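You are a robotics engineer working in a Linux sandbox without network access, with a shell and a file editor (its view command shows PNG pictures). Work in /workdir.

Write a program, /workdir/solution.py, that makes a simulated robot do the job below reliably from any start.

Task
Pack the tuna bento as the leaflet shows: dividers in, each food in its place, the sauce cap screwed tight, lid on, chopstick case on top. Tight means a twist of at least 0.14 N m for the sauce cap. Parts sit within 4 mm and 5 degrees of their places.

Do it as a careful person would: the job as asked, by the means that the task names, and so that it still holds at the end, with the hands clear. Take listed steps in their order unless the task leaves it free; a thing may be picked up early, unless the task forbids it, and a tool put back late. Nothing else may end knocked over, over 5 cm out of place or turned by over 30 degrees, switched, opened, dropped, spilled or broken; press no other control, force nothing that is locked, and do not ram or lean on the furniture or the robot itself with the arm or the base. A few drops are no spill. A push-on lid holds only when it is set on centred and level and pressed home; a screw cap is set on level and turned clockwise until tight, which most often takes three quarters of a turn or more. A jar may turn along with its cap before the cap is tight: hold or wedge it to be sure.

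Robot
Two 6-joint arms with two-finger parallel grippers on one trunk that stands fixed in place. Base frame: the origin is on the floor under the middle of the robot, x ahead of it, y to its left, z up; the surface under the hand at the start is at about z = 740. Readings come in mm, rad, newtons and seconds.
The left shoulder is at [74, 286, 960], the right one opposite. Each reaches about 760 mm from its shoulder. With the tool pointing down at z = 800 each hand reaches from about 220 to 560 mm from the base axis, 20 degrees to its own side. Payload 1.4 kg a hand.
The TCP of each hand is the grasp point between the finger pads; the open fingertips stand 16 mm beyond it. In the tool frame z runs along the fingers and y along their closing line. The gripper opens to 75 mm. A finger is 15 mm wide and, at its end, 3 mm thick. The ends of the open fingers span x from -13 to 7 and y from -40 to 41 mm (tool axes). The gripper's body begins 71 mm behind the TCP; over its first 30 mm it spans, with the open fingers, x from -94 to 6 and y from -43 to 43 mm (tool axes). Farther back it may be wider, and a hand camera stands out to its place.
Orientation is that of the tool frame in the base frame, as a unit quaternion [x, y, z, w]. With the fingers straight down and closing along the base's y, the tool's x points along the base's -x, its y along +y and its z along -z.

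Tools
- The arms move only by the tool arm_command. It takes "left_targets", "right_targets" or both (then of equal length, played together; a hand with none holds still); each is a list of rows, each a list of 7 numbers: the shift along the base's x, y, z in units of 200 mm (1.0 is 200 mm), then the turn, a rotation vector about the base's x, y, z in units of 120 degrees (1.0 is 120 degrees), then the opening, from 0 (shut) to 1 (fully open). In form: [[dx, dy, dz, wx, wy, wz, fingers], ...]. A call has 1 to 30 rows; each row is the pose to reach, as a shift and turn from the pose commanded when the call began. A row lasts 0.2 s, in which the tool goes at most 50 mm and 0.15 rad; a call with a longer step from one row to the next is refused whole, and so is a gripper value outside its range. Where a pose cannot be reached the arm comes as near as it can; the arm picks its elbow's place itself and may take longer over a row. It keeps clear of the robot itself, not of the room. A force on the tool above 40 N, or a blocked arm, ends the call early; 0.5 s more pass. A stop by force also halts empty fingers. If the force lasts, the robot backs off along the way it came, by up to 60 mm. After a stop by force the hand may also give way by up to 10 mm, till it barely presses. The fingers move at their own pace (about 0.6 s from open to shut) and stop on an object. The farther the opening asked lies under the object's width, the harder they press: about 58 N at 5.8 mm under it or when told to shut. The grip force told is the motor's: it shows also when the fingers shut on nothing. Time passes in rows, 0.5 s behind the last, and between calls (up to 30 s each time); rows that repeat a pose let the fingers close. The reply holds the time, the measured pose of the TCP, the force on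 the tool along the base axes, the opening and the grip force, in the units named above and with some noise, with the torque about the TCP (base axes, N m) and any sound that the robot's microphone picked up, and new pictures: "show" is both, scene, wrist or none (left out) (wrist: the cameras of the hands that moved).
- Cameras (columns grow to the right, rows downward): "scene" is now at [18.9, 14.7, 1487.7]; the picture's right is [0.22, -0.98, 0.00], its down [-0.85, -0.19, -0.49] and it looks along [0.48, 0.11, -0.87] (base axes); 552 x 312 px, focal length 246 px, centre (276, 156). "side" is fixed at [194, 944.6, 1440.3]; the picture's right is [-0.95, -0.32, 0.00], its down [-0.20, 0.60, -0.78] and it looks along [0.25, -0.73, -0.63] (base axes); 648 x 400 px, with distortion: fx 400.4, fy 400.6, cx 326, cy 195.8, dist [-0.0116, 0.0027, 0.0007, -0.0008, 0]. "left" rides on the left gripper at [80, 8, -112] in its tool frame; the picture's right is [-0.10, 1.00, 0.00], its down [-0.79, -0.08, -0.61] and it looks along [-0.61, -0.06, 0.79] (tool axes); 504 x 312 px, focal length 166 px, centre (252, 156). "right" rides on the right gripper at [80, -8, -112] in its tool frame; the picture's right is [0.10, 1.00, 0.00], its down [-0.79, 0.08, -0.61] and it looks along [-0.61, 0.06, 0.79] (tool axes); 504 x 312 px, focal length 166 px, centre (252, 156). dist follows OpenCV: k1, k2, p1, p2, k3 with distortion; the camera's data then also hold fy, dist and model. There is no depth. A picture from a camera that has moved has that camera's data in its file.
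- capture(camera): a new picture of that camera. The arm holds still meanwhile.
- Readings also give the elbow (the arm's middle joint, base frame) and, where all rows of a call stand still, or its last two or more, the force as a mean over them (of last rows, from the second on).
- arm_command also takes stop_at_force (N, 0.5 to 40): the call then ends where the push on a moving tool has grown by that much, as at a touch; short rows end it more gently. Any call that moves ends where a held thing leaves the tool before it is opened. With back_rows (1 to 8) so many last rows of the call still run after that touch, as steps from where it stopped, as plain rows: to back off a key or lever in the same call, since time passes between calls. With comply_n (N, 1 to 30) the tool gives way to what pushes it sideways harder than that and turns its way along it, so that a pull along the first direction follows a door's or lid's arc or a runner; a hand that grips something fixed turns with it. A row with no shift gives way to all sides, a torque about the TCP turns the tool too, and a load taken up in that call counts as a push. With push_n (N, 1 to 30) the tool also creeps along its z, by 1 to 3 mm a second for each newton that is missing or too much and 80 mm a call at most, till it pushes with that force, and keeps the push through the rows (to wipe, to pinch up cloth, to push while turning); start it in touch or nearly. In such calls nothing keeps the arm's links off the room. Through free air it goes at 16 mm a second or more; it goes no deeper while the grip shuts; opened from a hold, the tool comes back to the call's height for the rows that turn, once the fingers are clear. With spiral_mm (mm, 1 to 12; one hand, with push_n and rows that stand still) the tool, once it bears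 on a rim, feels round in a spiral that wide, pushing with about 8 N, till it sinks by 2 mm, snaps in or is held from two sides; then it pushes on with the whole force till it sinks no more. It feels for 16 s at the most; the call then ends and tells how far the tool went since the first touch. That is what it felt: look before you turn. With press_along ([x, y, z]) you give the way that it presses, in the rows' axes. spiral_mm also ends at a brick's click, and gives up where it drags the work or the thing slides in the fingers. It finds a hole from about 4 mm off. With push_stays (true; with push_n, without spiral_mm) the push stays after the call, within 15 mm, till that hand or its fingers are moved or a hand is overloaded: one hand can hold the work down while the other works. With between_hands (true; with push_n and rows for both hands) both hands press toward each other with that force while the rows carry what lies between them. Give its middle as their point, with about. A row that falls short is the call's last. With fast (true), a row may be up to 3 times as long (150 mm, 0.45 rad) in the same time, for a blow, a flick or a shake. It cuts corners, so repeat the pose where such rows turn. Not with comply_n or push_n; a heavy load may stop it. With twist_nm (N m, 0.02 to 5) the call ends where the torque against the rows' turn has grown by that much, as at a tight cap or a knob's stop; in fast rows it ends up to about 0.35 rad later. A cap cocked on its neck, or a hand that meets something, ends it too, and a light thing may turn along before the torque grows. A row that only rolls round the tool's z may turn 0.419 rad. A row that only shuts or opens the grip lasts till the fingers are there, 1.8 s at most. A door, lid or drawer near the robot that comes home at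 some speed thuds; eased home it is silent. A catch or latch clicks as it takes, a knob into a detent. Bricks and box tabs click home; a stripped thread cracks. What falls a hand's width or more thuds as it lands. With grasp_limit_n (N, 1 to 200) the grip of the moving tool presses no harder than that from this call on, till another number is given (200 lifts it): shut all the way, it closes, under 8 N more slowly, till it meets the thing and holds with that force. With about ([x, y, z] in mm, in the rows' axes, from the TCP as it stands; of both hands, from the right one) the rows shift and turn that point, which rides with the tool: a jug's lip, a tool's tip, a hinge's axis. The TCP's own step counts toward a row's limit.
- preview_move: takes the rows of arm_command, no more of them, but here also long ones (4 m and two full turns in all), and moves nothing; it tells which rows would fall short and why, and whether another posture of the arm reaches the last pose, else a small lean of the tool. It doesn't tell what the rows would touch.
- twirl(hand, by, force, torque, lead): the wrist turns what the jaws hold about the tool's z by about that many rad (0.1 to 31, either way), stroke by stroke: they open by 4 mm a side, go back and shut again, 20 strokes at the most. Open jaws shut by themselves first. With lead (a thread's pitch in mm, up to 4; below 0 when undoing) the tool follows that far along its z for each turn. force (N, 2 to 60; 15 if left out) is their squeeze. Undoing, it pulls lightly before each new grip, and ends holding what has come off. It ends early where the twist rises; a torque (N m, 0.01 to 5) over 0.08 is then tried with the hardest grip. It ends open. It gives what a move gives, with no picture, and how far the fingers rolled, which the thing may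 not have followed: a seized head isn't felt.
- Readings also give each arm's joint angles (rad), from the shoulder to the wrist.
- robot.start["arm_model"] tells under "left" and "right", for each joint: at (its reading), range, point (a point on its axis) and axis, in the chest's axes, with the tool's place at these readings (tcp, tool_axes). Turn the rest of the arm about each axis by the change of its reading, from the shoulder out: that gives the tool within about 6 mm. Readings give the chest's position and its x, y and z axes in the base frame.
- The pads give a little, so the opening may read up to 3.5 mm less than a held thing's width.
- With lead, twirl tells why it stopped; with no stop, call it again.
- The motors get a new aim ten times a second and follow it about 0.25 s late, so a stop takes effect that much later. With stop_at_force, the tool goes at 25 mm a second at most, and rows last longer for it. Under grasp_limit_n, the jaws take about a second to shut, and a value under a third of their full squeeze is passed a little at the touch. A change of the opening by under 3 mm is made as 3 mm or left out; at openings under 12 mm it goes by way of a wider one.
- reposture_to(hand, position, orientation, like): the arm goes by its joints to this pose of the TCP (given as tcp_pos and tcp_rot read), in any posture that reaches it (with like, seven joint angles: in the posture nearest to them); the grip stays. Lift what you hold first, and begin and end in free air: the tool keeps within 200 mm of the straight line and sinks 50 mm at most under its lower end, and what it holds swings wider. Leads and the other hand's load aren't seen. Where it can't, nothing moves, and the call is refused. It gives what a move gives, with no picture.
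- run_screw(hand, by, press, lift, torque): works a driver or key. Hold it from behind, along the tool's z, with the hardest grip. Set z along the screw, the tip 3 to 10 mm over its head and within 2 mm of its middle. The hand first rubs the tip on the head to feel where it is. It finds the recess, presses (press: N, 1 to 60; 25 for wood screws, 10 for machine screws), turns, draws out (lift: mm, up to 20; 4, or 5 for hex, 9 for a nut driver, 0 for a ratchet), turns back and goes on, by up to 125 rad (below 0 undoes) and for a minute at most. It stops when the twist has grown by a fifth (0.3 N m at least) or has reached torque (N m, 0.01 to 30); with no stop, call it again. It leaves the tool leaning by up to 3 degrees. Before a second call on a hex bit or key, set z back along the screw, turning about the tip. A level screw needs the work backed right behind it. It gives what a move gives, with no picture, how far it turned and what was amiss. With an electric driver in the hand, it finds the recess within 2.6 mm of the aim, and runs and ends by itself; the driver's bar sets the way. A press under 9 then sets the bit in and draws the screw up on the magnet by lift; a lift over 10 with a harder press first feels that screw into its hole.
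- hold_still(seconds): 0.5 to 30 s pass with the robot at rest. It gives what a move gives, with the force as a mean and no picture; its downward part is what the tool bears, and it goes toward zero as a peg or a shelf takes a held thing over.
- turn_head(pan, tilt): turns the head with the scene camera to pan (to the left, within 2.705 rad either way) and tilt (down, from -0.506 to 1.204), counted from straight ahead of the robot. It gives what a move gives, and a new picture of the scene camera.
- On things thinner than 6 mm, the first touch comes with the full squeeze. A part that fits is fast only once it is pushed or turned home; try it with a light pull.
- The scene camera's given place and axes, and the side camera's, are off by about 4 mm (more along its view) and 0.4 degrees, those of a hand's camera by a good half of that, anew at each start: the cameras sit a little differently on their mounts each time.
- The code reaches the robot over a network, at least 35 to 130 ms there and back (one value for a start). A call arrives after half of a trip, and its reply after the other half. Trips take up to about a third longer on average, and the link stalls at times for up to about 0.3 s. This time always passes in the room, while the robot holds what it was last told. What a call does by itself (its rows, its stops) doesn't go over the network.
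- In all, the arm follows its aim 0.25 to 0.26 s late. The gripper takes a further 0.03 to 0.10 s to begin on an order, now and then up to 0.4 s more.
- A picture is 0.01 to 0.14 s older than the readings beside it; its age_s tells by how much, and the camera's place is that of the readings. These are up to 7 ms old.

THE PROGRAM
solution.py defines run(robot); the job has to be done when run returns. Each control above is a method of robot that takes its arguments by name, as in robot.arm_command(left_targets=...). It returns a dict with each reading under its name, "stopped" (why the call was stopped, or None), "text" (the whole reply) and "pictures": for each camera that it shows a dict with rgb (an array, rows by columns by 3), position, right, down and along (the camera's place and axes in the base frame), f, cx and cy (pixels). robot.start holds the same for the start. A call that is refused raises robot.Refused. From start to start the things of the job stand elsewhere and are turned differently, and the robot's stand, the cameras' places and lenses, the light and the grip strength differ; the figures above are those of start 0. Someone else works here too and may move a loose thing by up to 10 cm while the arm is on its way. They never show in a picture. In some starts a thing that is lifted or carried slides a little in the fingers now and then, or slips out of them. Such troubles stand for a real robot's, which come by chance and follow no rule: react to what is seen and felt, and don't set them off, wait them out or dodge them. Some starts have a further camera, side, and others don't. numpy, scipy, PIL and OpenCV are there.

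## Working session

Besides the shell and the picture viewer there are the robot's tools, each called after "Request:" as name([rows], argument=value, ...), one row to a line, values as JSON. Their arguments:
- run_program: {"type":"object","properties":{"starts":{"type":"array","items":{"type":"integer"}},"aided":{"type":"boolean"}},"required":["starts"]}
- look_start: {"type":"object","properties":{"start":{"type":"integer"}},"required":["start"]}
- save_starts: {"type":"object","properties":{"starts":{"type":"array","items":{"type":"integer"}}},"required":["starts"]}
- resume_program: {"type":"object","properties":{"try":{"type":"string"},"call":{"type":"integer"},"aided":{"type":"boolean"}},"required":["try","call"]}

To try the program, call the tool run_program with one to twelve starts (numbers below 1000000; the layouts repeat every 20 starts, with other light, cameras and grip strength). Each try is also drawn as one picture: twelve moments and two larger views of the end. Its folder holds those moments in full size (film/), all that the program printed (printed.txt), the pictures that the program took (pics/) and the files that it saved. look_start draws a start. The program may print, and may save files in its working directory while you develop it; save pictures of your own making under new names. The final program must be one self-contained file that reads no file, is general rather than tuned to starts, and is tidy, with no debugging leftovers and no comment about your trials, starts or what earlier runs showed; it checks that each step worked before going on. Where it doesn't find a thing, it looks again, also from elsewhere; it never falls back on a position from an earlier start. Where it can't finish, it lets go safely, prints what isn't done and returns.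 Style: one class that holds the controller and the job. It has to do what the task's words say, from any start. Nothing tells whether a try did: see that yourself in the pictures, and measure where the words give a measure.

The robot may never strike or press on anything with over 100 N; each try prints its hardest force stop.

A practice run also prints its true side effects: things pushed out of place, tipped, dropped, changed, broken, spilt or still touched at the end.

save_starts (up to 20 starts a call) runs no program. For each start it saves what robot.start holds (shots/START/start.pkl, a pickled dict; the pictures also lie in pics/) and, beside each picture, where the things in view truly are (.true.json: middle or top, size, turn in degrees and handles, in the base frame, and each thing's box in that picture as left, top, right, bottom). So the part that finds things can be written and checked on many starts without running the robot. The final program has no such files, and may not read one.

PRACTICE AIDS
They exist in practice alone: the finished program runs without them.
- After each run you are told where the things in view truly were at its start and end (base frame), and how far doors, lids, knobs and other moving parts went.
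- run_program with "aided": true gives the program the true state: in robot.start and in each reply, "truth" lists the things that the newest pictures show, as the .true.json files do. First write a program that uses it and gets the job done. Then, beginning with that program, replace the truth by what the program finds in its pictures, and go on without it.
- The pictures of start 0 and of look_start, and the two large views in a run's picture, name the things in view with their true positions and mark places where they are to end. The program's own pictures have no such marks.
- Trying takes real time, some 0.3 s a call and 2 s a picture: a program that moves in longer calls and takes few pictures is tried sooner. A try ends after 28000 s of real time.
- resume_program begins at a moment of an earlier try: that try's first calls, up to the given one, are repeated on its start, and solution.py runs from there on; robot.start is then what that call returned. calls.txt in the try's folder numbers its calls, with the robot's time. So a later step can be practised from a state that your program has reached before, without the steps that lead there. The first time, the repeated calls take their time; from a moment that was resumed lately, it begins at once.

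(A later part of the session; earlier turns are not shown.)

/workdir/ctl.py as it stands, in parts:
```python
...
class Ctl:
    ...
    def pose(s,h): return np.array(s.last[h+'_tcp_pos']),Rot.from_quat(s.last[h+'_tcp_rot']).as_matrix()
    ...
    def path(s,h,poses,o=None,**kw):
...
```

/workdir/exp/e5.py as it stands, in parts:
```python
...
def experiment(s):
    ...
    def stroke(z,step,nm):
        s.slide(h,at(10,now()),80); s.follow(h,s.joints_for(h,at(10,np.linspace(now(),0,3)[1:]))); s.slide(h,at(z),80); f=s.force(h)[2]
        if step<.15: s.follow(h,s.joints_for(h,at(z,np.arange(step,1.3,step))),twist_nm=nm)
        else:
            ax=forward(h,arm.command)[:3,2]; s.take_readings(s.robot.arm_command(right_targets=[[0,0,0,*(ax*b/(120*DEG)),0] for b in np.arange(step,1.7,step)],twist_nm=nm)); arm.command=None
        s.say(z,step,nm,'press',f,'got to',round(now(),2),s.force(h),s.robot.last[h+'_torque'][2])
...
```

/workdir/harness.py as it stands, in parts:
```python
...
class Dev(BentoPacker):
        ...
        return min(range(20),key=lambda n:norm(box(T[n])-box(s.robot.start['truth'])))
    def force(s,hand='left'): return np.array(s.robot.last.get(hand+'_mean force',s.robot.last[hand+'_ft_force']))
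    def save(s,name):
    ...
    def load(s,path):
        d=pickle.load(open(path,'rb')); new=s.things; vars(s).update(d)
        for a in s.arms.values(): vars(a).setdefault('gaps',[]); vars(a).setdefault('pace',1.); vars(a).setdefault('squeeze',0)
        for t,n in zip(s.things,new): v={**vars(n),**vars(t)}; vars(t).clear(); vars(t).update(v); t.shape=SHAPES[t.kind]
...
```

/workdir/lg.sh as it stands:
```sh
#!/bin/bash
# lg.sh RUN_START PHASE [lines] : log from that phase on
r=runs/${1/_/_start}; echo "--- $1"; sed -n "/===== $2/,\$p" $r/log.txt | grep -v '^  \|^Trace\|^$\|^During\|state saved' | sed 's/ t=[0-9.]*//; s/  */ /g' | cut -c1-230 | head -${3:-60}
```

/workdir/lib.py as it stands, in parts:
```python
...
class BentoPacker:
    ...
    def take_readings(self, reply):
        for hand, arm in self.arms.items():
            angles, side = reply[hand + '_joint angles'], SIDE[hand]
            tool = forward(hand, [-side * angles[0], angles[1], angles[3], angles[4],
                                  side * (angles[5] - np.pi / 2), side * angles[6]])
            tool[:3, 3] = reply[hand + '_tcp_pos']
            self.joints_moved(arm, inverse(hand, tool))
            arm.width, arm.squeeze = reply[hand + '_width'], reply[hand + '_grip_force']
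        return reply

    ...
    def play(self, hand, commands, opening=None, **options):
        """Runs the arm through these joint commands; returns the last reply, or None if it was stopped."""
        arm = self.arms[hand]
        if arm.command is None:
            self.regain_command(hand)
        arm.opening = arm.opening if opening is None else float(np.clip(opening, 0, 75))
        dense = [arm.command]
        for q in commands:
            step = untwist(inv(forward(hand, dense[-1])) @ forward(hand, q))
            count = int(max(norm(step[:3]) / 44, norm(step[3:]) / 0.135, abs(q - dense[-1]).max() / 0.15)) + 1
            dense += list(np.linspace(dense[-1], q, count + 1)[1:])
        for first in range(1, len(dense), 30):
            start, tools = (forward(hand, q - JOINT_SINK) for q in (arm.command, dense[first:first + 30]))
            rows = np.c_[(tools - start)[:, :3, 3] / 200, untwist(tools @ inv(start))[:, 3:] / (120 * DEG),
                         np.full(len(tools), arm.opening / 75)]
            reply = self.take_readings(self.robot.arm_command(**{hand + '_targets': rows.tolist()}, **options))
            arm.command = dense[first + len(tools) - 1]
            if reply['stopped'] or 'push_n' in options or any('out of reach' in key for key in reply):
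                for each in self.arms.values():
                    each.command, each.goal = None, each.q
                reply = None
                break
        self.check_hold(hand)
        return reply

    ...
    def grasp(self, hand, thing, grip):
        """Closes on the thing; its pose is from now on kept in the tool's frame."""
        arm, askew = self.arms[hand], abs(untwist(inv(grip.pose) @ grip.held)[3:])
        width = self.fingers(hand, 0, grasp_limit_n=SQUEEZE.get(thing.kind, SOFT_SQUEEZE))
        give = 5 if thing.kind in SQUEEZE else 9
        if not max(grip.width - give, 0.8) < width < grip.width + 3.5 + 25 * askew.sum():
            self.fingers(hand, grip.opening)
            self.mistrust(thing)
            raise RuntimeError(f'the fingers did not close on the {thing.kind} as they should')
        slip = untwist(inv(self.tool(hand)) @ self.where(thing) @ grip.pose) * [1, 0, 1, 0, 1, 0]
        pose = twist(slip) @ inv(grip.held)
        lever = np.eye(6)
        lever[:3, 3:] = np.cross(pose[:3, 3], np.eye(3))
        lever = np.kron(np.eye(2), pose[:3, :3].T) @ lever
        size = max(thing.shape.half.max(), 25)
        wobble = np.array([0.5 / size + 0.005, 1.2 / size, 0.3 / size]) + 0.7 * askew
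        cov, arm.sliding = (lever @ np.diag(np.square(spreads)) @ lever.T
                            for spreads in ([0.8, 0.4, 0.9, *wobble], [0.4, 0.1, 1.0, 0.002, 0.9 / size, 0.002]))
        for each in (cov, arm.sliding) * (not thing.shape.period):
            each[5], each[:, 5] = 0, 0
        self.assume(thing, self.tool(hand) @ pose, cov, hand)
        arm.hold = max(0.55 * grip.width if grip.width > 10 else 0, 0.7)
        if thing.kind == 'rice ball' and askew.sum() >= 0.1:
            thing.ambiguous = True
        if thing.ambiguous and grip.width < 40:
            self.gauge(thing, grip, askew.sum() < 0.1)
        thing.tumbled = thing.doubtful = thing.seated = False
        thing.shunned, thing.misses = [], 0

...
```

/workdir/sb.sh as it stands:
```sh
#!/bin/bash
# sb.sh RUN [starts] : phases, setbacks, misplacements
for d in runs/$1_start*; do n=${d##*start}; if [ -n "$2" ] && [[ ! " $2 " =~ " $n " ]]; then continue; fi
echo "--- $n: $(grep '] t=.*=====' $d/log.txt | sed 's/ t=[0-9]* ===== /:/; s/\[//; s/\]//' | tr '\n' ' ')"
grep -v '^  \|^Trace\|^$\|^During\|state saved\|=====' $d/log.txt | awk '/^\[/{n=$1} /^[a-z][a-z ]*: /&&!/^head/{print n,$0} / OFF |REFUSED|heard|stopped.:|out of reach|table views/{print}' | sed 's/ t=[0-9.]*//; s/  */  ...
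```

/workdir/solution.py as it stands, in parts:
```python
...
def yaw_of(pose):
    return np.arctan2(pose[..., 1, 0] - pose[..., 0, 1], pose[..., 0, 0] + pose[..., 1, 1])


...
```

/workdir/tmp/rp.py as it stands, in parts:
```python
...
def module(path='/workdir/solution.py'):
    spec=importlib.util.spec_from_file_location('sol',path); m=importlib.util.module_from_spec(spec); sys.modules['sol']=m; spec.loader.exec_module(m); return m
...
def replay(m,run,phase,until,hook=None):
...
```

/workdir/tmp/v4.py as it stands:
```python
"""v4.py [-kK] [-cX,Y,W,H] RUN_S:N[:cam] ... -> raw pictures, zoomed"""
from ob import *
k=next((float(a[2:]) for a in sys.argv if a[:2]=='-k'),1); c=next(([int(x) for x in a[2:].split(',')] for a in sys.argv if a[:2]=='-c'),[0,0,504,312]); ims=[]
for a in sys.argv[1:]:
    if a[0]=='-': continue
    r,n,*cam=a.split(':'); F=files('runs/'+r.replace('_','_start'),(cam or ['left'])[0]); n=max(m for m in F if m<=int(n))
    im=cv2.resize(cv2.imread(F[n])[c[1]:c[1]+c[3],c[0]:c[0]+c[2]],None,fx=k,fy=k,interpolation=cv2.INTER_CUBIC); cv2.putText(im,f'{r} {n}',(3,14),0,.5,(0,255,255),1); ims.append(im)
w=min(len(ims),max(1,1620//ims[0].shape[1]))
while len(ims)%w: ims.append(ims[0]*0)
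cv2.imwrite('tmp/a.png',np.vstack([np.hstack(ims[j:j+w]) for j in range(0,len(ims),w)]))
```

```bash
cd /workdir; ./sb.sh 052 | cut -c1-170 | grep -v "^--- " | wc -l; ./sb.sh 052 "600 601 602 603 604 605 611 616 617 618" | sed 's/^\(--- [0-9]*\):.*/\1/' | cut -c1-130; ./lg.sh 052_607 survey 200 | uniq -f1 | cut -c1-150 | head -40
```

```text
140
--- 600
[37] table views
[489] arm_command {'stopped': 'stopped in row 4 (right hand): the held thing left the tool; the commanded pose is now the measured
[692] OFF rice ball [ 3.3 -0.9 0. ] yaw 1.4 tilt 0.0 
[698] OFF rice ball [ 2.9 -1.4 0. ] yaw 1.6 tilt 0.0 
[1025] arm_command {'stopped': 'stopped in row 4 (left hand): the torque grew by the amount asked; the commanded pose is now the m
[1027] arm_command {'stopped': 'stopped in row 23 (left hand): the torque grew by the amount asked; the commanded pose is now the 
[1028] REFUSED reposture_to it found no way there; nothing moved
[1045] arm_command {'stopped': 'stopped in row 4 (left hand): the torque grew by the amount asked; the commanded pose is now the m
[1047] arm_command {'stopped': 'stopped in row 4 (left hand): the torque grew by the amount asked; the commanded pose is now the m
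--- 601
[34] table views
[248] OFF tuna [ 3.1 -1.1 0. ] yaw 0.2 tilt 0.0 
[250] OFF tuna [ 3.1 -1.1 0. ] yaw 0.1 tilt 0.0 
[509] arm_command {'stopped': 'stopped in row 8 (left hand): the held thing left the tool; the commanded pose is now the measured 
[509] rice ball: the rice ball slipped out of the fingers
[727] arm_command {'stopped': 'stopped in row 8 (left hand): the held thing left the tool; the commanded pose is now the measured 
[727] roll: the roll slipped out of the fingers
[977] arm_command {'stopped': 'stopped in row 23 (left hand): the torque grew by the amount asked; the commanded pose is now the m
[978] REFUSED reposture_to it found no way there; nothing moved
[979] arm_command {'stopped': 'stopped in row 4 (left hand): the torque grew by the amount asked; the commanded pose is now the me
[980] REFUSED reposture_to it found no way there; nothing moved
[1066] case: the fingers do not get round the case
[1081] table views
[1121] arm_command {'stopped': 'stopped in row 5 (left hand): the held thing left the tool; the commanded pose is now the measured
[1121] case: the case slipped out of the fingers
--- 602
[36] table views
[632] OFF rice ball [3.4 0.5 0. ] yaw -1.8 tilt 0.0 
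[634] OFF rice ball [3.4 1.1 0. ] yaw -1.2 tilt 0.0 
[1015] arm_command {'stopped': 'stopped in row 4 (left hand): the torque grew by the amount asked; the commanded pose is now the m
[1016] REFUSED reposture_to it found no way there; nothing moved
[1017] arm_command {'stopped': 'stopped in row 4 (left hand): the torque grew by the amount asked; the commanded pose is now the m
--- 603
[35] table views
[270] OFF tuna [ 4.3 -2.2 0. ] yaw -0.4 tilt 0.0 
[272] OFF tuna [ 4.4 -2.4 -0. ] yaw -0.5 tilt 0.0 
[906] arm_command {'stopped': 'stopped in row 3 (left hand): the torque grew by the amount asked; the commanded pose is now the me
[907] REFUSED reposture_to it found no way there; nothing moved
[909] REFUSED reposture_to it found no way there; nothing moved
[992] arm_command {'stopped': 'stopped in row 18 (left hand): the torque grew by the amount asked; the commanded pose is now the m
[993] REFUSED reposture_to it found no way there; nothing moved
[994] arm_command {'stopped': 'stopped in row 3 (left hand): the torque grew by the amount asked; the commanded pose is now the me
[995] REFUSED reposture_to it found no way there; nothing moved
[1017] OFF closed pot [-2.2 3.8 0. ] yaw -0.0 tilt 0.0 
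[1019] OFF closed pot [-2.3 3.9 0. ] yaw -0.0 tilt 0.0 
--- 604
[36] table views
[202] arm_command {'stopped': 'stopped in row 1 (left hand): the force on the tool passed its limit at 40 N (the readings are from
[315] arm_command {'stopped': 'stopped in row 7 (right hand): the held thing left the tool; the commanded pose is now the measured
[315] tuna: the tuna slipped out of the fingers
[562] OFF rice ball [ 3.6 -0.9 0. ] yaw -0.1 tilt 0.0 
[564] OFF rice ball [ 3.4 -0.3 0. ] yaw 1.0 tilt 0.0 
[643] arm_command {'stopped': 'stopped in row 7 (left hand): the held thing left the tool; the commanded pose is now the measured 
[643] rice ball: the rice ball slipped out of the fingers
[664] table views
[757] ginger cup: the ginger cup is not where it was
[1114] arm_command {'stopped': 'stopped in row 18 (left hand): the torque grew by the amount asked; the commanded pose is now the 
[1115] REFUSED reposture_to it found no way there; nothing moved
[1116] arm_command {'stopped': 'stopped in row 4 (left hand): the torque grew by the amount asked; the commanded pose is now the m
[1117] REFUSED reposture_to it found no way there; nothing moved
[1192] stops so far: 1, the hardest at 40 N
--- 605
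[35] table views
[1036] arm_command {'stopped': 'stopped in row 3 (left hand): the torque grew by the amount asked; the commanded pose is now the m
[1037] REFUSED reposture_to it found no way there; nothing moved
[1038] arm_command {'stopped': 'stopped in row 4 (left hand): the torque grew by the amount asked; the commanded pose is now the m
[1039] REFUSED reposture_to it found no way there; nothing moved
[1057] OFF closed pot [-5.5 -0.3 -0. ] yaw 0.0 tilt 0.0 
[1059] OFF closed pot [-5.3 -0.3 0. ] yaw 0.0 tilt 0.0 
[1091] OFF closed pot [ 2.5 -2.1 -0. ] yaw -0.0 tilt 0.0 
[1093] OFF closed pot [ 2.7 -1.7 0. ] yaw -0.0 tilt 0.0 
[1132] OFF rice ball [ 3.3 -0.8 -0. ] yaw -0.6 tilt 0.0 
[1146] OFF rice ball [ 3.2 -0.6 0. ] yaw -1.3 tilt 0.0 
[1171] OFF rice ball [-3.5 1. -0. ] yaw -2.6 tilt 0.0 
[1197] OFF rice ball [-2.9 1.3 0. ] yaw -2.9 tilt 0.0 
--- 611
[36] table views
[716] OFF bean cup [ 3.5 0.7 -0. ] yaw 0.0 tilt 0.0 
[807] OFF bean cup [3.4 0.9 0. ] yaw 0.0 tilt 0.0 
[811] OFF bean cup [3.5 0.8 0. ] yaw 0.0 tilt 0.0 
[984] cap: the pot does not hang on the cap
[1001] cap: the pot has to be taken another way
[1091] arm_command {'stopped': 'stopped in row 17 (left hand): the torque grew by the amount asked; the commanded pose is now the 
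[1092] REFUSED reposture_to it found no way there; nothing moved
[1093] arm_command {'stopped': 'stopped in row 24 (left hand): the torque grew by the amount asked; the commanded pose is now the 
[1094] REFUSED reposture_to it found no way there; nothing moved
[1096] REFUSED reposture_to it found no way there; nothing moved
[1100] arm_command {'stopped': 'stopped in row 4 (left hand): the torque grew by the amount asked; the commanded pose is now the m
[1117] OFF closed pot [ 3. 0.9 -0. ] yaw 0.0 tilt 0.0 
[1119] OFF closed pot [3. 0.8 0. ] yaw 0.0 tilt 0.0 
--- 616
[35] table views
[85] table views
[663] OFF ginger cup [-3.2 -1.1 -0. ] yaw 0.0 tilt 0.0 
[665] OFF ginger cup [-3. -1. 0.] yaw 0.0 tilt 0.0 
[984] arm_command {'stopped': 'stopped in row 14 (left hand): the torque grew by the amount asked; the commanded pose is now the m
[985] REFUSED reposture_to it found no way there; nothing moved
[986] arm_command {'stopped': 'stopped in row 7 (left hand): the torque grew by the amount asked; the commanded pose is now the me
[987] REFUSED reposture_to it found no way there; nothing moved
--- 617
[36] table views
[523] OFF rice ball [ 2.4 1.5 -0. ] yaw 0.1 tilt 0.0 
[525] OFF rice ball [ 2.6 1.3 -0. ] yaw -0.7 tilt 0.0 
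[780] arm_command {'stopped': 'stopped in row 7 (right hand): the held thing left the tool; the commanded pose is now the measured
[780] roll: the roll slipped out of the fingers
[968] arm_command {'stopped': 'stopped in row 13 (left hand): the torque grew by the amount asked; the commanded pose is now the m
[970] arm_command {'stopped': 'stopped in row 5 (left hand): the torque grew by the amount asked; the commanded pose is now the me
[1001] OFF closed pot [ 2.5 -2. -0. ] yaw 0.0 tilt 0.0 
[1003] OFF closed pot [ 2.5 -2.1 -0. ] yaw 0.0 tilt 0.0 
--- 618
[36] table views
[578] OFF rice ball [ 2.3 -3.1 -0. ] yaw -3.0 tilt 0.0 
[580] OFF rice ball [ 2.4 -2.8 0. ] yaw -3.7 tilt 0.0 
[884] arm_command {'stopped': 'stopped in row 5 (left hand): the torque grew by the amount asked; the commanded pose is now the me
[886] arm_command {'stopped': 'stopped in row 8 (left hand): the torque grew by the amount asked; the commanded pose is now the me
[887] REFUSED reposture_to it found no way there; nothing moved
--- 052_607
[0] ===== survey
[34] table views
[56] ===== box
[56] table views
box: the lid is not to be found
[101] setback 1
[101] table views
box: the lid is not to be found
[146] setback 2
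[146] table views
box: the lid is not to be found
[191] setback 3
[191] table views
box: the lid is not to be found
[239] setback 4
[239] table views
[250] see short divider FAILED 0.84 0.35
[250] see short divider FAILED -0.23 0.35
[262] table views
box: the lid is not to be found
[285] setback 5
[285] table views
KeyError: 'too many sweeps'
```

```bash
cd /workdir; ./lg.sh 052_606 rice 200 | grep -v FAILED | cut -c1-190 | head -40;  ./lg.sh 052_600 omelette 22 | grep -v FAILED | cut -c1-190; grep -h "rice ball" runs/052_start606/log.txt | head -5 | cut -c1-150
```

```text
--- 052_606
[538] ===== rice
[538] PICK rice ball left [691.7 29.3 754.5] tilt 0 tool tilt 47 askew 0 open 51/31 cost 3.8/5.9 -> [ 346.5 -131.7 765.2] yaw -30 tilt 2
[570] grasp miss [-0.6 -0.2 1.6 0.1 -0.1 0.3] width 30.4 force 2.2
[571] arm_command {'stopped': 'stopped in row 8 (left hand): the held thing left the tool; the commanded pose is now the measured one'}
placing the rice ball: the rice ball slipped out of the fingers
[571] setback 1
[572] reposture_to {'stopped': 'stopped (left hand): the held thing left the tool; the commanded pose is now the measured one'}
[578] look for rice ball [669.9 41.7 764.5] 30 from 573 0.61 tilt 20
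[578] PICK rice ball left [671.8 41.3 762.1] tilt 20 tool tilt 41 askew 25 open 44/31 cost 9.8/14.8 -> [384.6 130.7 771.8] yaw 129 tilt 18
placing the rice ball: the left hand was stopped on its way
[606] setback 2
[607] PICK rice ball left [672.2 40.7 762.4] tilt 21 tool tilt 38 askew 25 open 50/31 cost 11.1/16.1 -> [384.6 130.7 771.4] yaw 129 tilt 18
placing the rice ball: the left hand was stopped on its way
[635] setback 3
[636] PICK rice ball left [672.4 40.7 762.4] tilt 22 tool tilt 40 askew 37 open 44/31 cost 13.4/17.2 -> [384.6 130.7 770.5] yaw 150 tilt 16
[671] grasp miss [-3. 0.6 -0.5 0.5 -1.3 0.4] width 44.2 force 0.1
placing the rice ball: the fingers did not close on the rice ball as they should
[671] setback 4
[676] look for rice ball [672.3 40.7 762.9] 30 from 672 0.67 tilt 14
[676] PICK rice ball left [678.4 34.7 760. ] tilt 14 tool tilt 42 askew 33 open 41/31 cost 7.5/10.0 -> [384.6 130.7 766. ] yaw 110 tilt 4
[698] GAUGE rice ball 36.8 31.0 []
[698] grasp miss [0.8 4.7 1.9 0.1 1.6 0.7] width 36.3 force 2.2
[699] arm_command {'stopped': 'stopped in row 5 (left hand): the held thing left the tool; the commanded pose is now the measured one'}
placing the rice ball: the rice ball slipped out of the fingers
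[699] setback 5
[706] look for rice ball [667.4 46.7 764.5] 30 from 701 0.61 tilt 19
[706] PICK rice ball left [672.8 37.2 761.8] tilt 19 tool tilt 38 askew 16 open 40/31 cost 8.7/11.7 -> [434.9 -52.3 766.3] yaw 69 tilt 4
placing the rice ball: the left hand was stopped on its way
[738] setback 6
placing the rice ball: no hand can take the rice ball
[739] setback 7
[744] look for rice ball [672.7 35.5 762.9] 30 from 740 0.62 tilt 19
[744] PICK rice ball left [671.7 37.5 761.7] tilt 19 tool tilt 38 askew 16 open 40/31 cost 10.0/12.8 -> [444.6 127.5 766.3] yaw 69 tilt 4
placing the rice ball: the left hand was stopped on its way
[748] setback 8
[749] PICK rice ball left [672.2 36.9 762.1] tilt 19 tool tilt 37 askew 17 open 40/31 cost 13.6/17.0 -> [462.1 6.3 766.3] yaw 109 tilt 4
placing the rice ball: the left hand was stopped on its way
[759] setback 9
placing the rice ball: no hand can take the rice ball
--- 052_600
[425] ===== omelette
[425] PICK omelette right [ 557.9 -266.7 761. ] tilt 0 tool tilt 0 askew 0 open 62/42 cost 0.3/1.4 -> [397.6 61.2 761. ] yaw 140 tilt 0
[434] grasp miss [ 0.1 1.2 -0.9 -0.5 -0.1 -0.8] width 41.3 force 2.0
[442] PICK omelette left [398.7 60.1 761. ] tilt 0 tool tilt 0 askew 0 open 62/42 cost 0.2/0.8 -> [527.3 282.8 771.3] yaw 88 tilt 0
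[453] grasp miss [ 1.2 0.2 -0.6 -0.3 -0.1 0.3] width 40.6 force 2.9
[470] release [-0.2 0.1 7.3 0.8 -0.2 0.1] width 40.6 
[474] SITS omelette [-0.1 0.4 0. ] yaw -0.7 tilt 0.0 
[476] SITS tuna [ 2.7 -0.5 0. ] yaw 0.3 tilt 0.0 
[476] PICK omelette right [ 494.7 -350.2 760.6] tilt 0 tool tilt 0 askew 0 open 62/42 cost 0.4/1.3 -> [397.6 61.2 761. ] yaw -40 tilt 0
[488] grasp miss [-1.1 0.3 -1.6 -0.2 -0.9 0.1] width 42.0 force 1.0
[489] arm_command {'stopped': 'stopped in row 4 (right hand): the held thing left the tool; the commanded pose is now the measured one'}
[502] PICK omelette left [397. 61.5 761. ] tilt 0 tool tilt 0 askew 0 open 62/42 cost 0.2/0.8 -> [526.4 248.6 771.4] yaw 88 tilt 0
[514] grasp miss [ 1.5 -0.9 1.5 0.2 0. 0.3] width 36.5 force 6.6
[531] release [ 0.2 0.4 0.4 0.2 -0.3 0.1] width 36.7 
[535] SITS omelette [ 0.7 -2.4 -0. ] yaw 0.9 tilt 0.0 
[537] SITS omelette [0.3 0.5 0. ] yaw -0.5 tilt 0.0 
[537] ===== rice
[537] PICK rice ball right [ 643.6 -124.7 754.6] tilt 0 tool tilt 35 askew 0 open 68/48 cost 4.0/4.9 -> [397.6 61.2 764.5] yaw 0 tilt 0
[545] grasp miss [0.8 0.2 1.1 0.1 0. 0.1] width 46.3 force 4.2
[554] PICK rice ball left [397.3 62.7 764.5] tilt 0 tool tilt 0 askew 0 open 51/31 cost 0.1/1.2 -> [397.6 61.2 764.5] yaw 30 tilt 0
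[565] GAUGE rice ball 31.4 31.0 []
[565] grasp miss [ 1.4 -0.4 1.3 0.2 0.3 0.2] width 29.8 force 6.3
[62] t=154  see rice ball  FAILED 0.76 0.74
[62] t=154  look for rice ball [ 661.7 -309.3  761.3] 30 from 57 0.59 tilt 14
[69] t=176  look for rice ball [688.   29.7 759.2] 30 from 62 0.62 tilt 0
[538] t=949 PICK rice ball left [691.7  29.3 754.5] tilt 0 tool tilt 47 askew 0 open 51/31 cost 3.8/5.9 -> [ 346.5 -131.7  765.2] yaw -30 tilt 2
placing the rice ball: the rice ball slipped out of the fingers
```

```bash
cd /workdir; cat > tmp/c1.py <<'E'
"""c1.py RUN_S a b : calls"""
import pickle,sys,numpy as np
np.set_printoptions(precision=2,suppress=True,linewidth=200)
r=sys.argv[1].replace('_','_start'); a,b=int(sys.argv[2]),int(sys.argv[3])
C=[]
with open(f'/workdir/runs/{r}/calls.pkl','rb') as f:
    while True:
        try: C.append(pickle.load(f))
        except EOFError: break
for n,name,kw,rep in C:
    if a<=n<=b and name!='capture':
        h='right' if 'right_targets' in kw or kw.get('hand')=='right' else 'left'
        rows=np.array(kw.get(h+'_targets',[[0]*7]))
        print(n,name[:3],h[0],len(rows),(rows[-1,:3]*200).round().astype(int),'op',round(rows[-1,6]*75),np.round(rep[h+'_tcp_pos']).astype(int),'w',rep[h+'_width'],'g',rep[h+'_grip_force'],*(['F',rep[h+'_ft_force'],'q',np.array(rep[h+'_joint angles'])[[0,1,3,4,5,6]]] if len(sys.argv)>4 else []),(rep.get('stopped') or '')[:12],kw.get('grasp_limit_n',''))
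E
python tmp/c1.py 052_600 486 516; python tmp/v4.py 052_607:38 052_607:40 052_607:42 052_607:44 052_607:36 052_607:60; cat tmp/rp.py | cut -c1-250
```

```text
486 arm r 3 [ 6 -1  0] op 62 [ 505 -340  774] w 59.8 g 0.1  
488 arm r 3 [0 0 0] op 0 [ 504 -340  774] w 42.0 g 1.0  1.2
489 arm r 8 [10 -2 84] op 0 [ 505 -341  816] w 36.7 g 0.1 stopped in r 
490 rep r 1 [0 0 0] op 0 [ 505 -341  816] w 37.4 g 5.6  
491 arm r 4 [ 4  2 29] op 0 [ 504 -340  830] w 37.4 g 5.8  
492 arm r 30 [-64 279 -25] op 0 [449 -62 828] w 37.4 g 5.9  
493 arm r 16 [-59 135  -1] op 0 [391  72 830] w 37.4 g 5.7  
495 arm r 7 [  0  -4 -53] op 0 [392  74 786] w 37.4 g 5.3  
496 arm r 3 [ 2 -2 -2] op 0 [392  74 786] w 37.4 g 5.6  
497 arm r 3 [ 0 -1 -1] op 0 [392  74 786] w 37.4 g 5.8  
498 arm r 1 [ 1  3 11] op 0 [392  73 786] w 37.7 g 6.2  
499 arm r 5 [  1  -4 -17] op 0 [394  72 785] w 37.7 g 5.8  
500 arm r 3 [0 0 0] op 58 [393  73 774] w 57.6 g 0.0  
501 arm r 8 [ 6  9 91] op 58 [394  72 832] w 57.6 g 0.0  
503 arm r 28 [-125 -411  356] op 75 [ 278 -332 1214] w 74.6 g 0.1  
504 rep l 1 [0 0 0] op 0 [ 142  544 1094] w 74.6 g 0.1  
505 arm l 26 [ 254 -480 -277] op 62 [390  65 824] w 61.7 g 0.0  
507 arm l 5 [ -2  13 -35] op 62 [395  68 796] w 61.7 g 0.0  
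509 arm l 3 [ 2  3 -1] op 62 [397  71 795] w 61.7 g 0.2  
510 arm l 1 [ 2 -4  5] op 62 [397  72 795] w 61.7 g 0.0  
512 arm l 6 [ -5   0 -29] op 62 [396  70 772] w 61.7 g 0.0  
514 arm l 3 [0 0 0] op 0 [397  71 771] w 36.5 g 6.6  1.2
515 arm l 8 [11 -8 86] op 0 [398  72 826] w 36.7 g 5.8  
516 arm l 30 [104 159 -12] op 0 [507 224 838] w 36.7 g 5.9  
"""replay(run, phase, until): re-runs the dev build on a try's recorded replies; returns the packer at that call"""
import os,sys,pickle,glob,json,importlib.util,cv2,numpy as np
os.environ['OMP_NUM_THREADS']=os.environ['OPENBLAS_NUM_THREADS']='1'
def stream(path):
    f=open(path,'rb')
    while True:
        try: yield pickle.load(f)
        except Exception: return
class Stop(BaseException): pass
def module(path='/workdir/solution.py'):
    spec=importlib.util.spec_from_file_location('sol',path); m=importlib.util.module_from_spec(spec); sys.modules['sol']=m; spec.loader.exec_module(m); return m
class Replay:
    class Refused(Exception): pass
    def __init__(s,run,until):
        s.run=run; s.until=until; s.calls={c[0]:c for c in stream(run+'/calls.pkl')}; s.n=0
        s.start=s.calls[0][3] if 0 in s.calls else pickle.load(open('/workdir/shots/%s/start.pkl'%run.split('start')[-1],'rb')); s.files={}
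        for cam in('left','right','scene'):
            F=sorted([f for f in glob.glob(f'{run}/pics/*_{cam}.png') if '/000_' not in f],key=lambda f:int(f.split('/')[-1].split('_')[0]))
            N=[n for n,name,kw,r in s.calls.values() if kw.get('camera')==cam or(name=='turn_head' and cam=='scene')]
            s.files.update({n:(cam,f) for n,f in zip(N[::-1],F[::-1])})
    def picture(s,n):
        cam,f=s.files[n]; j=json.load(open(f[:-3]+'json')); j['rgb']=cv2.imread(f)[...,::-1].copy(); return cam,j
    def __getattr__(s,name):
        def call(**kw):
            s.n+=1
            if s.n>s.until: raise Stop
            if s.n not in s.calls: raise s.Refused('recorded')
            _,was,_,r=s.calls[s.n]; r=dict(r)
            if was!=name: print('DIVERGED at',s.n,was,name); raise Stop
            if s.n in s.files: cam,j=s.picture(s.n); r['pictures']={cam:j}
            return r
        return call
def replay(m,run,phase,until,hook=None):
    run='/workdir/runs/'+run.replace('_','_start'); os.makedirs('/workdir/tmp/rp',exist_ok=True); os.chdir('/workdir/tmp/rp')
    m.Dev.save=lambda s,name:None; r=Replay(run,until); s=m.Dev(r); s.quiet=True; N=list(m.phases(s)); k=N.index(phase)
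    if k:
        s.load(f'{run}/{N[k-1]}.state'); r.n=s.robot.n=int([l for l in open(run+'/log.txt') if '===== '+phase in l][0].split(']')[0][1:])
    if hook: hook(s)
    try: m.go(s,*N[k:])
    except Stop: pass
    os.chdir('/workdir'); return s
```

View /workdir/tmp/a.png

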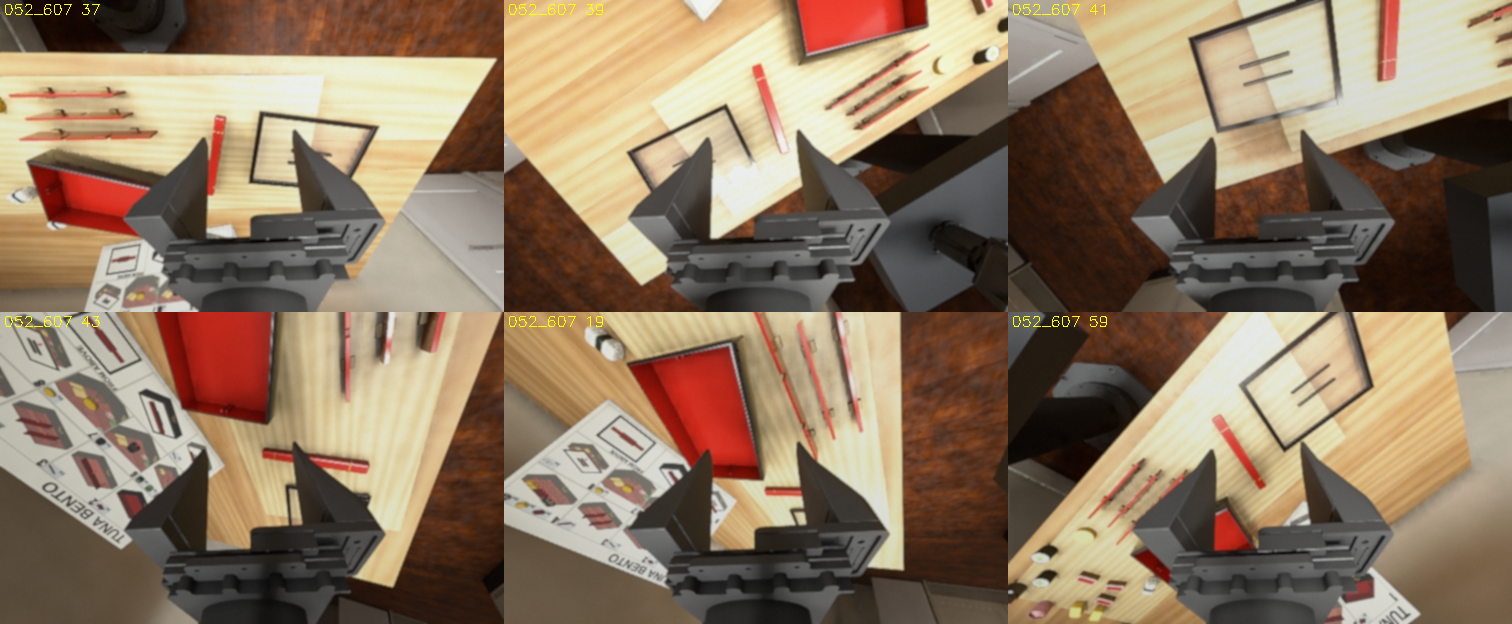

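```bash
cd /workdir; sed -n 1,150p src/15_vision.py | cut -c1-200
```

```text
# ---------------------------------------------------------------- pictures

LEVELS = 80
CELL = 3.0
OPPONENT = np.array([[0.7, -0.7, 0], [0.4, 0.4, -0.8], [0.23, 0.23, 0.23]], np.float32)


def colour_features(rgb):
    total = rgb.sum(-1) + 30
    return 100 * np.stack([np.log(total / 480), (rgb[..., 0] - rgb[..., 1]) / total,
                           (rgb[..., 1] - rgb[..., 2]) / total], -1)


def colour_table():
    """For each material and colour bin: from 1 (looks like it) to -1 (looks like something else)."""
    level = (np.arange(LEVELS) + 0.5)**2 * 400 / LEVELS**2
    features = colour_features(np.c_[tuple(grid(level, level, level))])
    fits = []
    for values in COLOURS.values():
        mean, spread, (ya, yb, ab) = np.reshape(values, (3, 3))
        cov = np.outer(spread, spread) * [[1, ya, yb], [ya, 1, ab], [yb, ab, 1]] + np.diag([0, 0.4, 0.4])
        away = features - mean
        fits.append(-4 * np.log1p((away @ inv(cov) * away).sum(1) / 5) - np.log(np.linalg.det(cov)) / 2)
    fits = np.array(fits)
    rivals = [np.delete(fits, k, 0).max(0).clip(-13) for k in range(len(fits))]
    table = np.clip((fits - rivals + 1.2) / 2.5, -1, 1).astype(np.float32)
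    glossy = [table[[MATERIALS.index(name) for name in names]].max(0) for names in GLOSSY.values()]
    red, crust, dark, glare = glossy[0], glossy[-3], glossy[-2], np.minimum(glossy[-1], 0.1)
    light, warm, tint = features.T.astype(np.float32)
    lit = np.min([warm - tint + 0.4, 3.5 - warm + tint, warm - 1, 13 - warm, (light + 7 * warm + 15) / 10], 0).clip(-1, 1)
    food = np.minimum(table[[MATERIALS.index(name) for name in ('yellow', 'green', 'fat')]].max(0), 0.1)
    return np.r_[table, glossy, [np.maximum(lit, np.minimum(crust, 0.4)), np.maximum(dark, glare), 0.6 * dark.clip(0),
                                 np.max([red, glare, food], 0), np.maximum(red, glare)]]


LIKENESS = colour_table()


def board_balance(pixels):
    """Gains that give the board its usual hue, from pixels most of which show it; None if they are too few."""
    pixels = pixels[(pixels[:, 1] > 50) & (pixels[:, 0] < 252)] + 1.0
    hue = pixels / pixels[:, 1:2] / [1.105, 1, 0.765]
    hue = hue[(abs(hue[:, 0] - 1) < 0.2) & (abs(hue[:, 2] - 1) < 0.25)]
    if len(hue) < 150:
        return None
    return 1 / np.median(hue[hue[:, 0] < np.quantile(hue[:, 0], 0.25) + 0.04], 0)


def make_view(picture):
    pose = shift(*picture['position'])
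    pose[:3, :3] = Rotation.from_matrix(np.c_[picture['right'], picture['down'], picture['along']]).as_matrix()
    return SimpleNamespace(pose=pose, hand=None, f=picture['f'], centre=np.array([picture['cx'], picture['cy']]) - 0.5,
                           bins=picture['rgb'].reshape(-1, 3), free=np.ones(picture['rgb'].shape[:2], np.uint8))


def develop(view, rgb, gains):
    """Evens out light and colour cast, and sorts the pixels into colour bins."""
    rgb = rgb.astype(np.float32) * (gains * 105 / rgb.mean()).astype(np.float32)
    level = np.minimum(np.sqrt(cv2.GaussianBlur(rgb, (0, 0), 0.5) / 400) * LEVELS, LEVELS - 1).astype(np.int32)
    view.bins = level.reshape(-1, 3) @ np.array([LEVELS**2, LEVELS, 1], np.int32)
    view.colour = cv2.GaussianBlur(rgb @ OPPONENT.T, (0, 0), 0.6)


def project(view, points):
    """Pixels of points given in the camera's frame."""
    return points[..., :2] / np.maximum(points[..., 2:], 1) * view.f + view.centre


def look_up(view, pixels):
    """Colour bins at these pixels, and whether the pixels show the room rather than the hand."""
    rows, columns = view.free.shape
    u, v = np.moveaxis((pixels + 0.5).astype(np.int32), -1, 0)
    inside = (u > 0) & (u < columns - 1) & (v > 0) & (v < rows - 1)
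    index = np.where(inside, v * columns + u, 0)
    return view.bins[index], inside & (view.free.ravel()[index] > 0)


def mask_hand(view, opening):
    """Marks the pixels that the view's own fingers and gripper cover."""
    to_camera = inv(CAMERA_MOUNT[view.hand])
    parts = [finger[(finger[:, 2] <= top) & (finger[:, 2] >= top - 30)]
             for finger in finger_points(opening, 6, False) for top in (16, -2, -26, -44)]
    for part in parts + [np.c_[tuple(grid([-94, 8], [-48, 48], [-69, -101]))]]:
        hull = cv2.convexHull(project(view, carry(to_camera, part)).round().astype(np.int32))
        cv2.fillConvexPoly(view.free, hull, 0)
        cv2.polylines(view.free, [hull], True, 0, 7)


def hidden(eye, points, blocks):
    """Which points lie behind one of the blocks, which are (inverse poses, half sizes)."""
    into, half = blocks
    if not len(half):
        return np.zeros(len(points), bool)
    start = carry(into, eye[None])
    ray = carry(into, points) - start + 1e-9
    enter, leave = (-np.sign(ray) * half[:, None] - start) / ray, (np.sign(ray) * half[:, None] - start) / ray
    enter, leave = enter.max(-1), leave.min(-1)
    return ((enter < leave) & (enter > 0) & (enter < 1 - 2.5 / norm(ray, axis=-1))).any(0)


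def behind_wall(shape, pose, points):
    """Which of a lined shape's points its own walls hide."""
    walls = shape.boxes[:None if shape.lined else 0]
    return hidden(inv(pose)[:3, 3], points, (shift(*-walls[:, 0].T), walls[:, 1] - 1))


def agreement(view, shape, poses, blocks):
    """How many pixels speak for each pose less those against it, and how many pixels the shape covers in view.

    poses and blocks are in the camera's frame; what is hidden is judged at the first pose.
    """
    points = carry(poses[0], shape.points)
    keep = (shape.normal[shape.face] @ poses[0, :3, :3].T * unit(points)).sum(1) < 0.45
    keep[keep] = ~hidden(np.zeros(3), points[keep], blocks)
    keep &= ~behind_wall(shape, poses[0], shape.points)
    poses, face = poses.astype(np.float32), shape.face[keep]
    points = carry(poses, shape.points[keep].astype(np.float32))
    normals = shape.normal[face].astype(np.float32) @ np.swapaxes(poses[:, :3, :3], 1, 2)
    bins, seen = look_up(view, project(view, points))
    cover = np.maximum(-np.einsum('pnk,pnk->pn', normals, points), 0) / np.maximum(points[..., 2], 30)**3
    cover = cover * (seen & (points[..., 2] > 30)) * shape.patch * view.f**2
    return (cover * LIKENESS[shape.material[face], bins]).sum(1), cover.sum(1)


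def search(view, shape, pose, cov, blocks, rng, rounds=5, count=160):
    """The pose near this one (camera frame; cov in the shape's own) that the colours speak for most.

    Returns the pose, the agreeing area in square mm and the share of the visible area that agrees.
    """
    def rate(steps):
        return np.array(agreement(view, shape, pose @ twist(steps), blocks)) * (max(pose[2, 3], 30) / view.f)**2

    size = 4 * np.prod(np.sort(shape.half)[1:])
    root = np.linalg.cholesky(cov + 1e-10 * np.eye(6))
    mean, spread = np.zeros(6), 1.3 * np.eye(6)
    for _ in range(rounds):
        draws = np.vstack([mean, mean + rng.standard_normal((count, 6)) @ spread.T])
        merit = 40 * rate(draws @ root.T)[0] / size - (draws**2).sum(1) / 2
        best = draws[np.argsort(-merit)[:count // 10]]
        mean = np.average(best, 0, np.linspace(1, 0.1, len(best)))
        spread = np.linalg.cholesky(np.cov(best.T) + 0.1 * spread @ spread.T)
    area, cover = rate((root @ mean)[None])[:, 0]
    return pose @ twist(root @ mean), area, area / max(cover, 0.15 * size)


def edge_points(view, shape, pose, blocks):
    """Points along the edges that show at this pose, their normals in the picture, and the faces on either side."""
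    facing = ((inv(pose)[:3, 3] - shape.middle) * shape.normal).sum(1) > 0
    sides = np.where(facing[shape.sides[:, :1]], shape.sides, shape.sides[:, ::-1])
    crease = facing[sides[:, 1]] | shape.lined
```

```bash
cd /workdir; cat > tmp/d3.py <<'E'
import sys; sys.path.insert(0,'/workdir/tmp')
from rp import *
m=module('/workdir/runs/052_start607/solution.py')
def hook(s):
    old=s.rated
    def rated(sights,thing,pose,cov):
        r=old(sights,thing,pose,cov)
        if thing.kind=='lid': print(s.robot.n,pose[:3,3].round(),round(m.yaw_of(pose)/m.DEG),{k:np.round(v,2) if k!='pose' else v[:3,3].round() for k,v in vars(r).items() if k in('share','outline','merit','pose')})
        return r
    s.rated=rated
s=replay(m,'052_607','survey',80,hook)
print(s.gains['left'][-3:],s.gains['right'][-3:])
E
python tmp/d3.py 2>&1 | cut -c1-200 | tail -22
```

```text
[0] t=0 ===== survey
[34] t=86 table views
56 [442. 653. 760.] 84 {'pose': array([441., 651., 760.]), 'share': np.float64(-0.77), 'outline': np.float64(0.21), 'merit': np.float64(1191.34)}
56 [ 319. -220.  760.] 89 {'pose': array([ 318., -217.,  760.]), 'share': np.float64(-0.63), 'outline': np.float64(0.03), 'merit': np.float64(141.59)}
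56 [403. 623. 760.] 175 {'pose': array([404., 620., 760.]), 'share': np.float64(-0.78), 'outline': np.float64(0.18), 'merit': np.float64(904.8)}
56 [475. 617. 760.] 175 {'pose': array([473., 617., 760.]), 'share': np.float64(-0.7), 'outline': np.float64(0.21), 'merit': np.float64(721.9)}
[56] t=144 ===== box
[56] t=144 table views
78 [443. 652. 760.] 84 {'pose': array([443., 651., 760.]), 'share': np.float64(-0.69), 'outline': np.float64(0.22), 'merit': np.float64(857.35)}
78 [401. 622. 760.] 173 {'pose': array([401., 623., 760.]), 'share': np.float64(-0.87), 'outline': np.float64(0.09), 'merit': np.float64(529.08)}
78 [434. 589. 760.] 84 {'pose': array([437., 586., 760.]), 'share': np.float64(-0.8), 'outline': np.float64(0.14), 'merit': np.float64(876.82)}
78 [428. 538. 760.] 84 {'pose': array([430., 537., 760.]), 'share': np.float64(-0.82), 'outline': np.float64(0.13), 'merit': np.float64(761.52)}
78 [440. 625. 760.] 81 {'pose': array([440., 627., 760.]), 'share': np.float64(-0.8), 'outline': np.float64(0.14), 'merit': np.float64(796.42)}
78 [470. 613. 760.] 173 {'pose': array([469., 615., 760.]), 'share': np.float64(-0.79), 'outline': np.float64(0.2), 'merit': np.float64(1089.4)}
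[78] t=209 table views
[array([1.1, 1. , 0.9]), array([1.1, 1. , 0.9]), array([1.1, 1. , 0.9])] [array([1., 1., 1.]), array([1., 1., 1.]), array([1.1, 1. , 0.9])]
```

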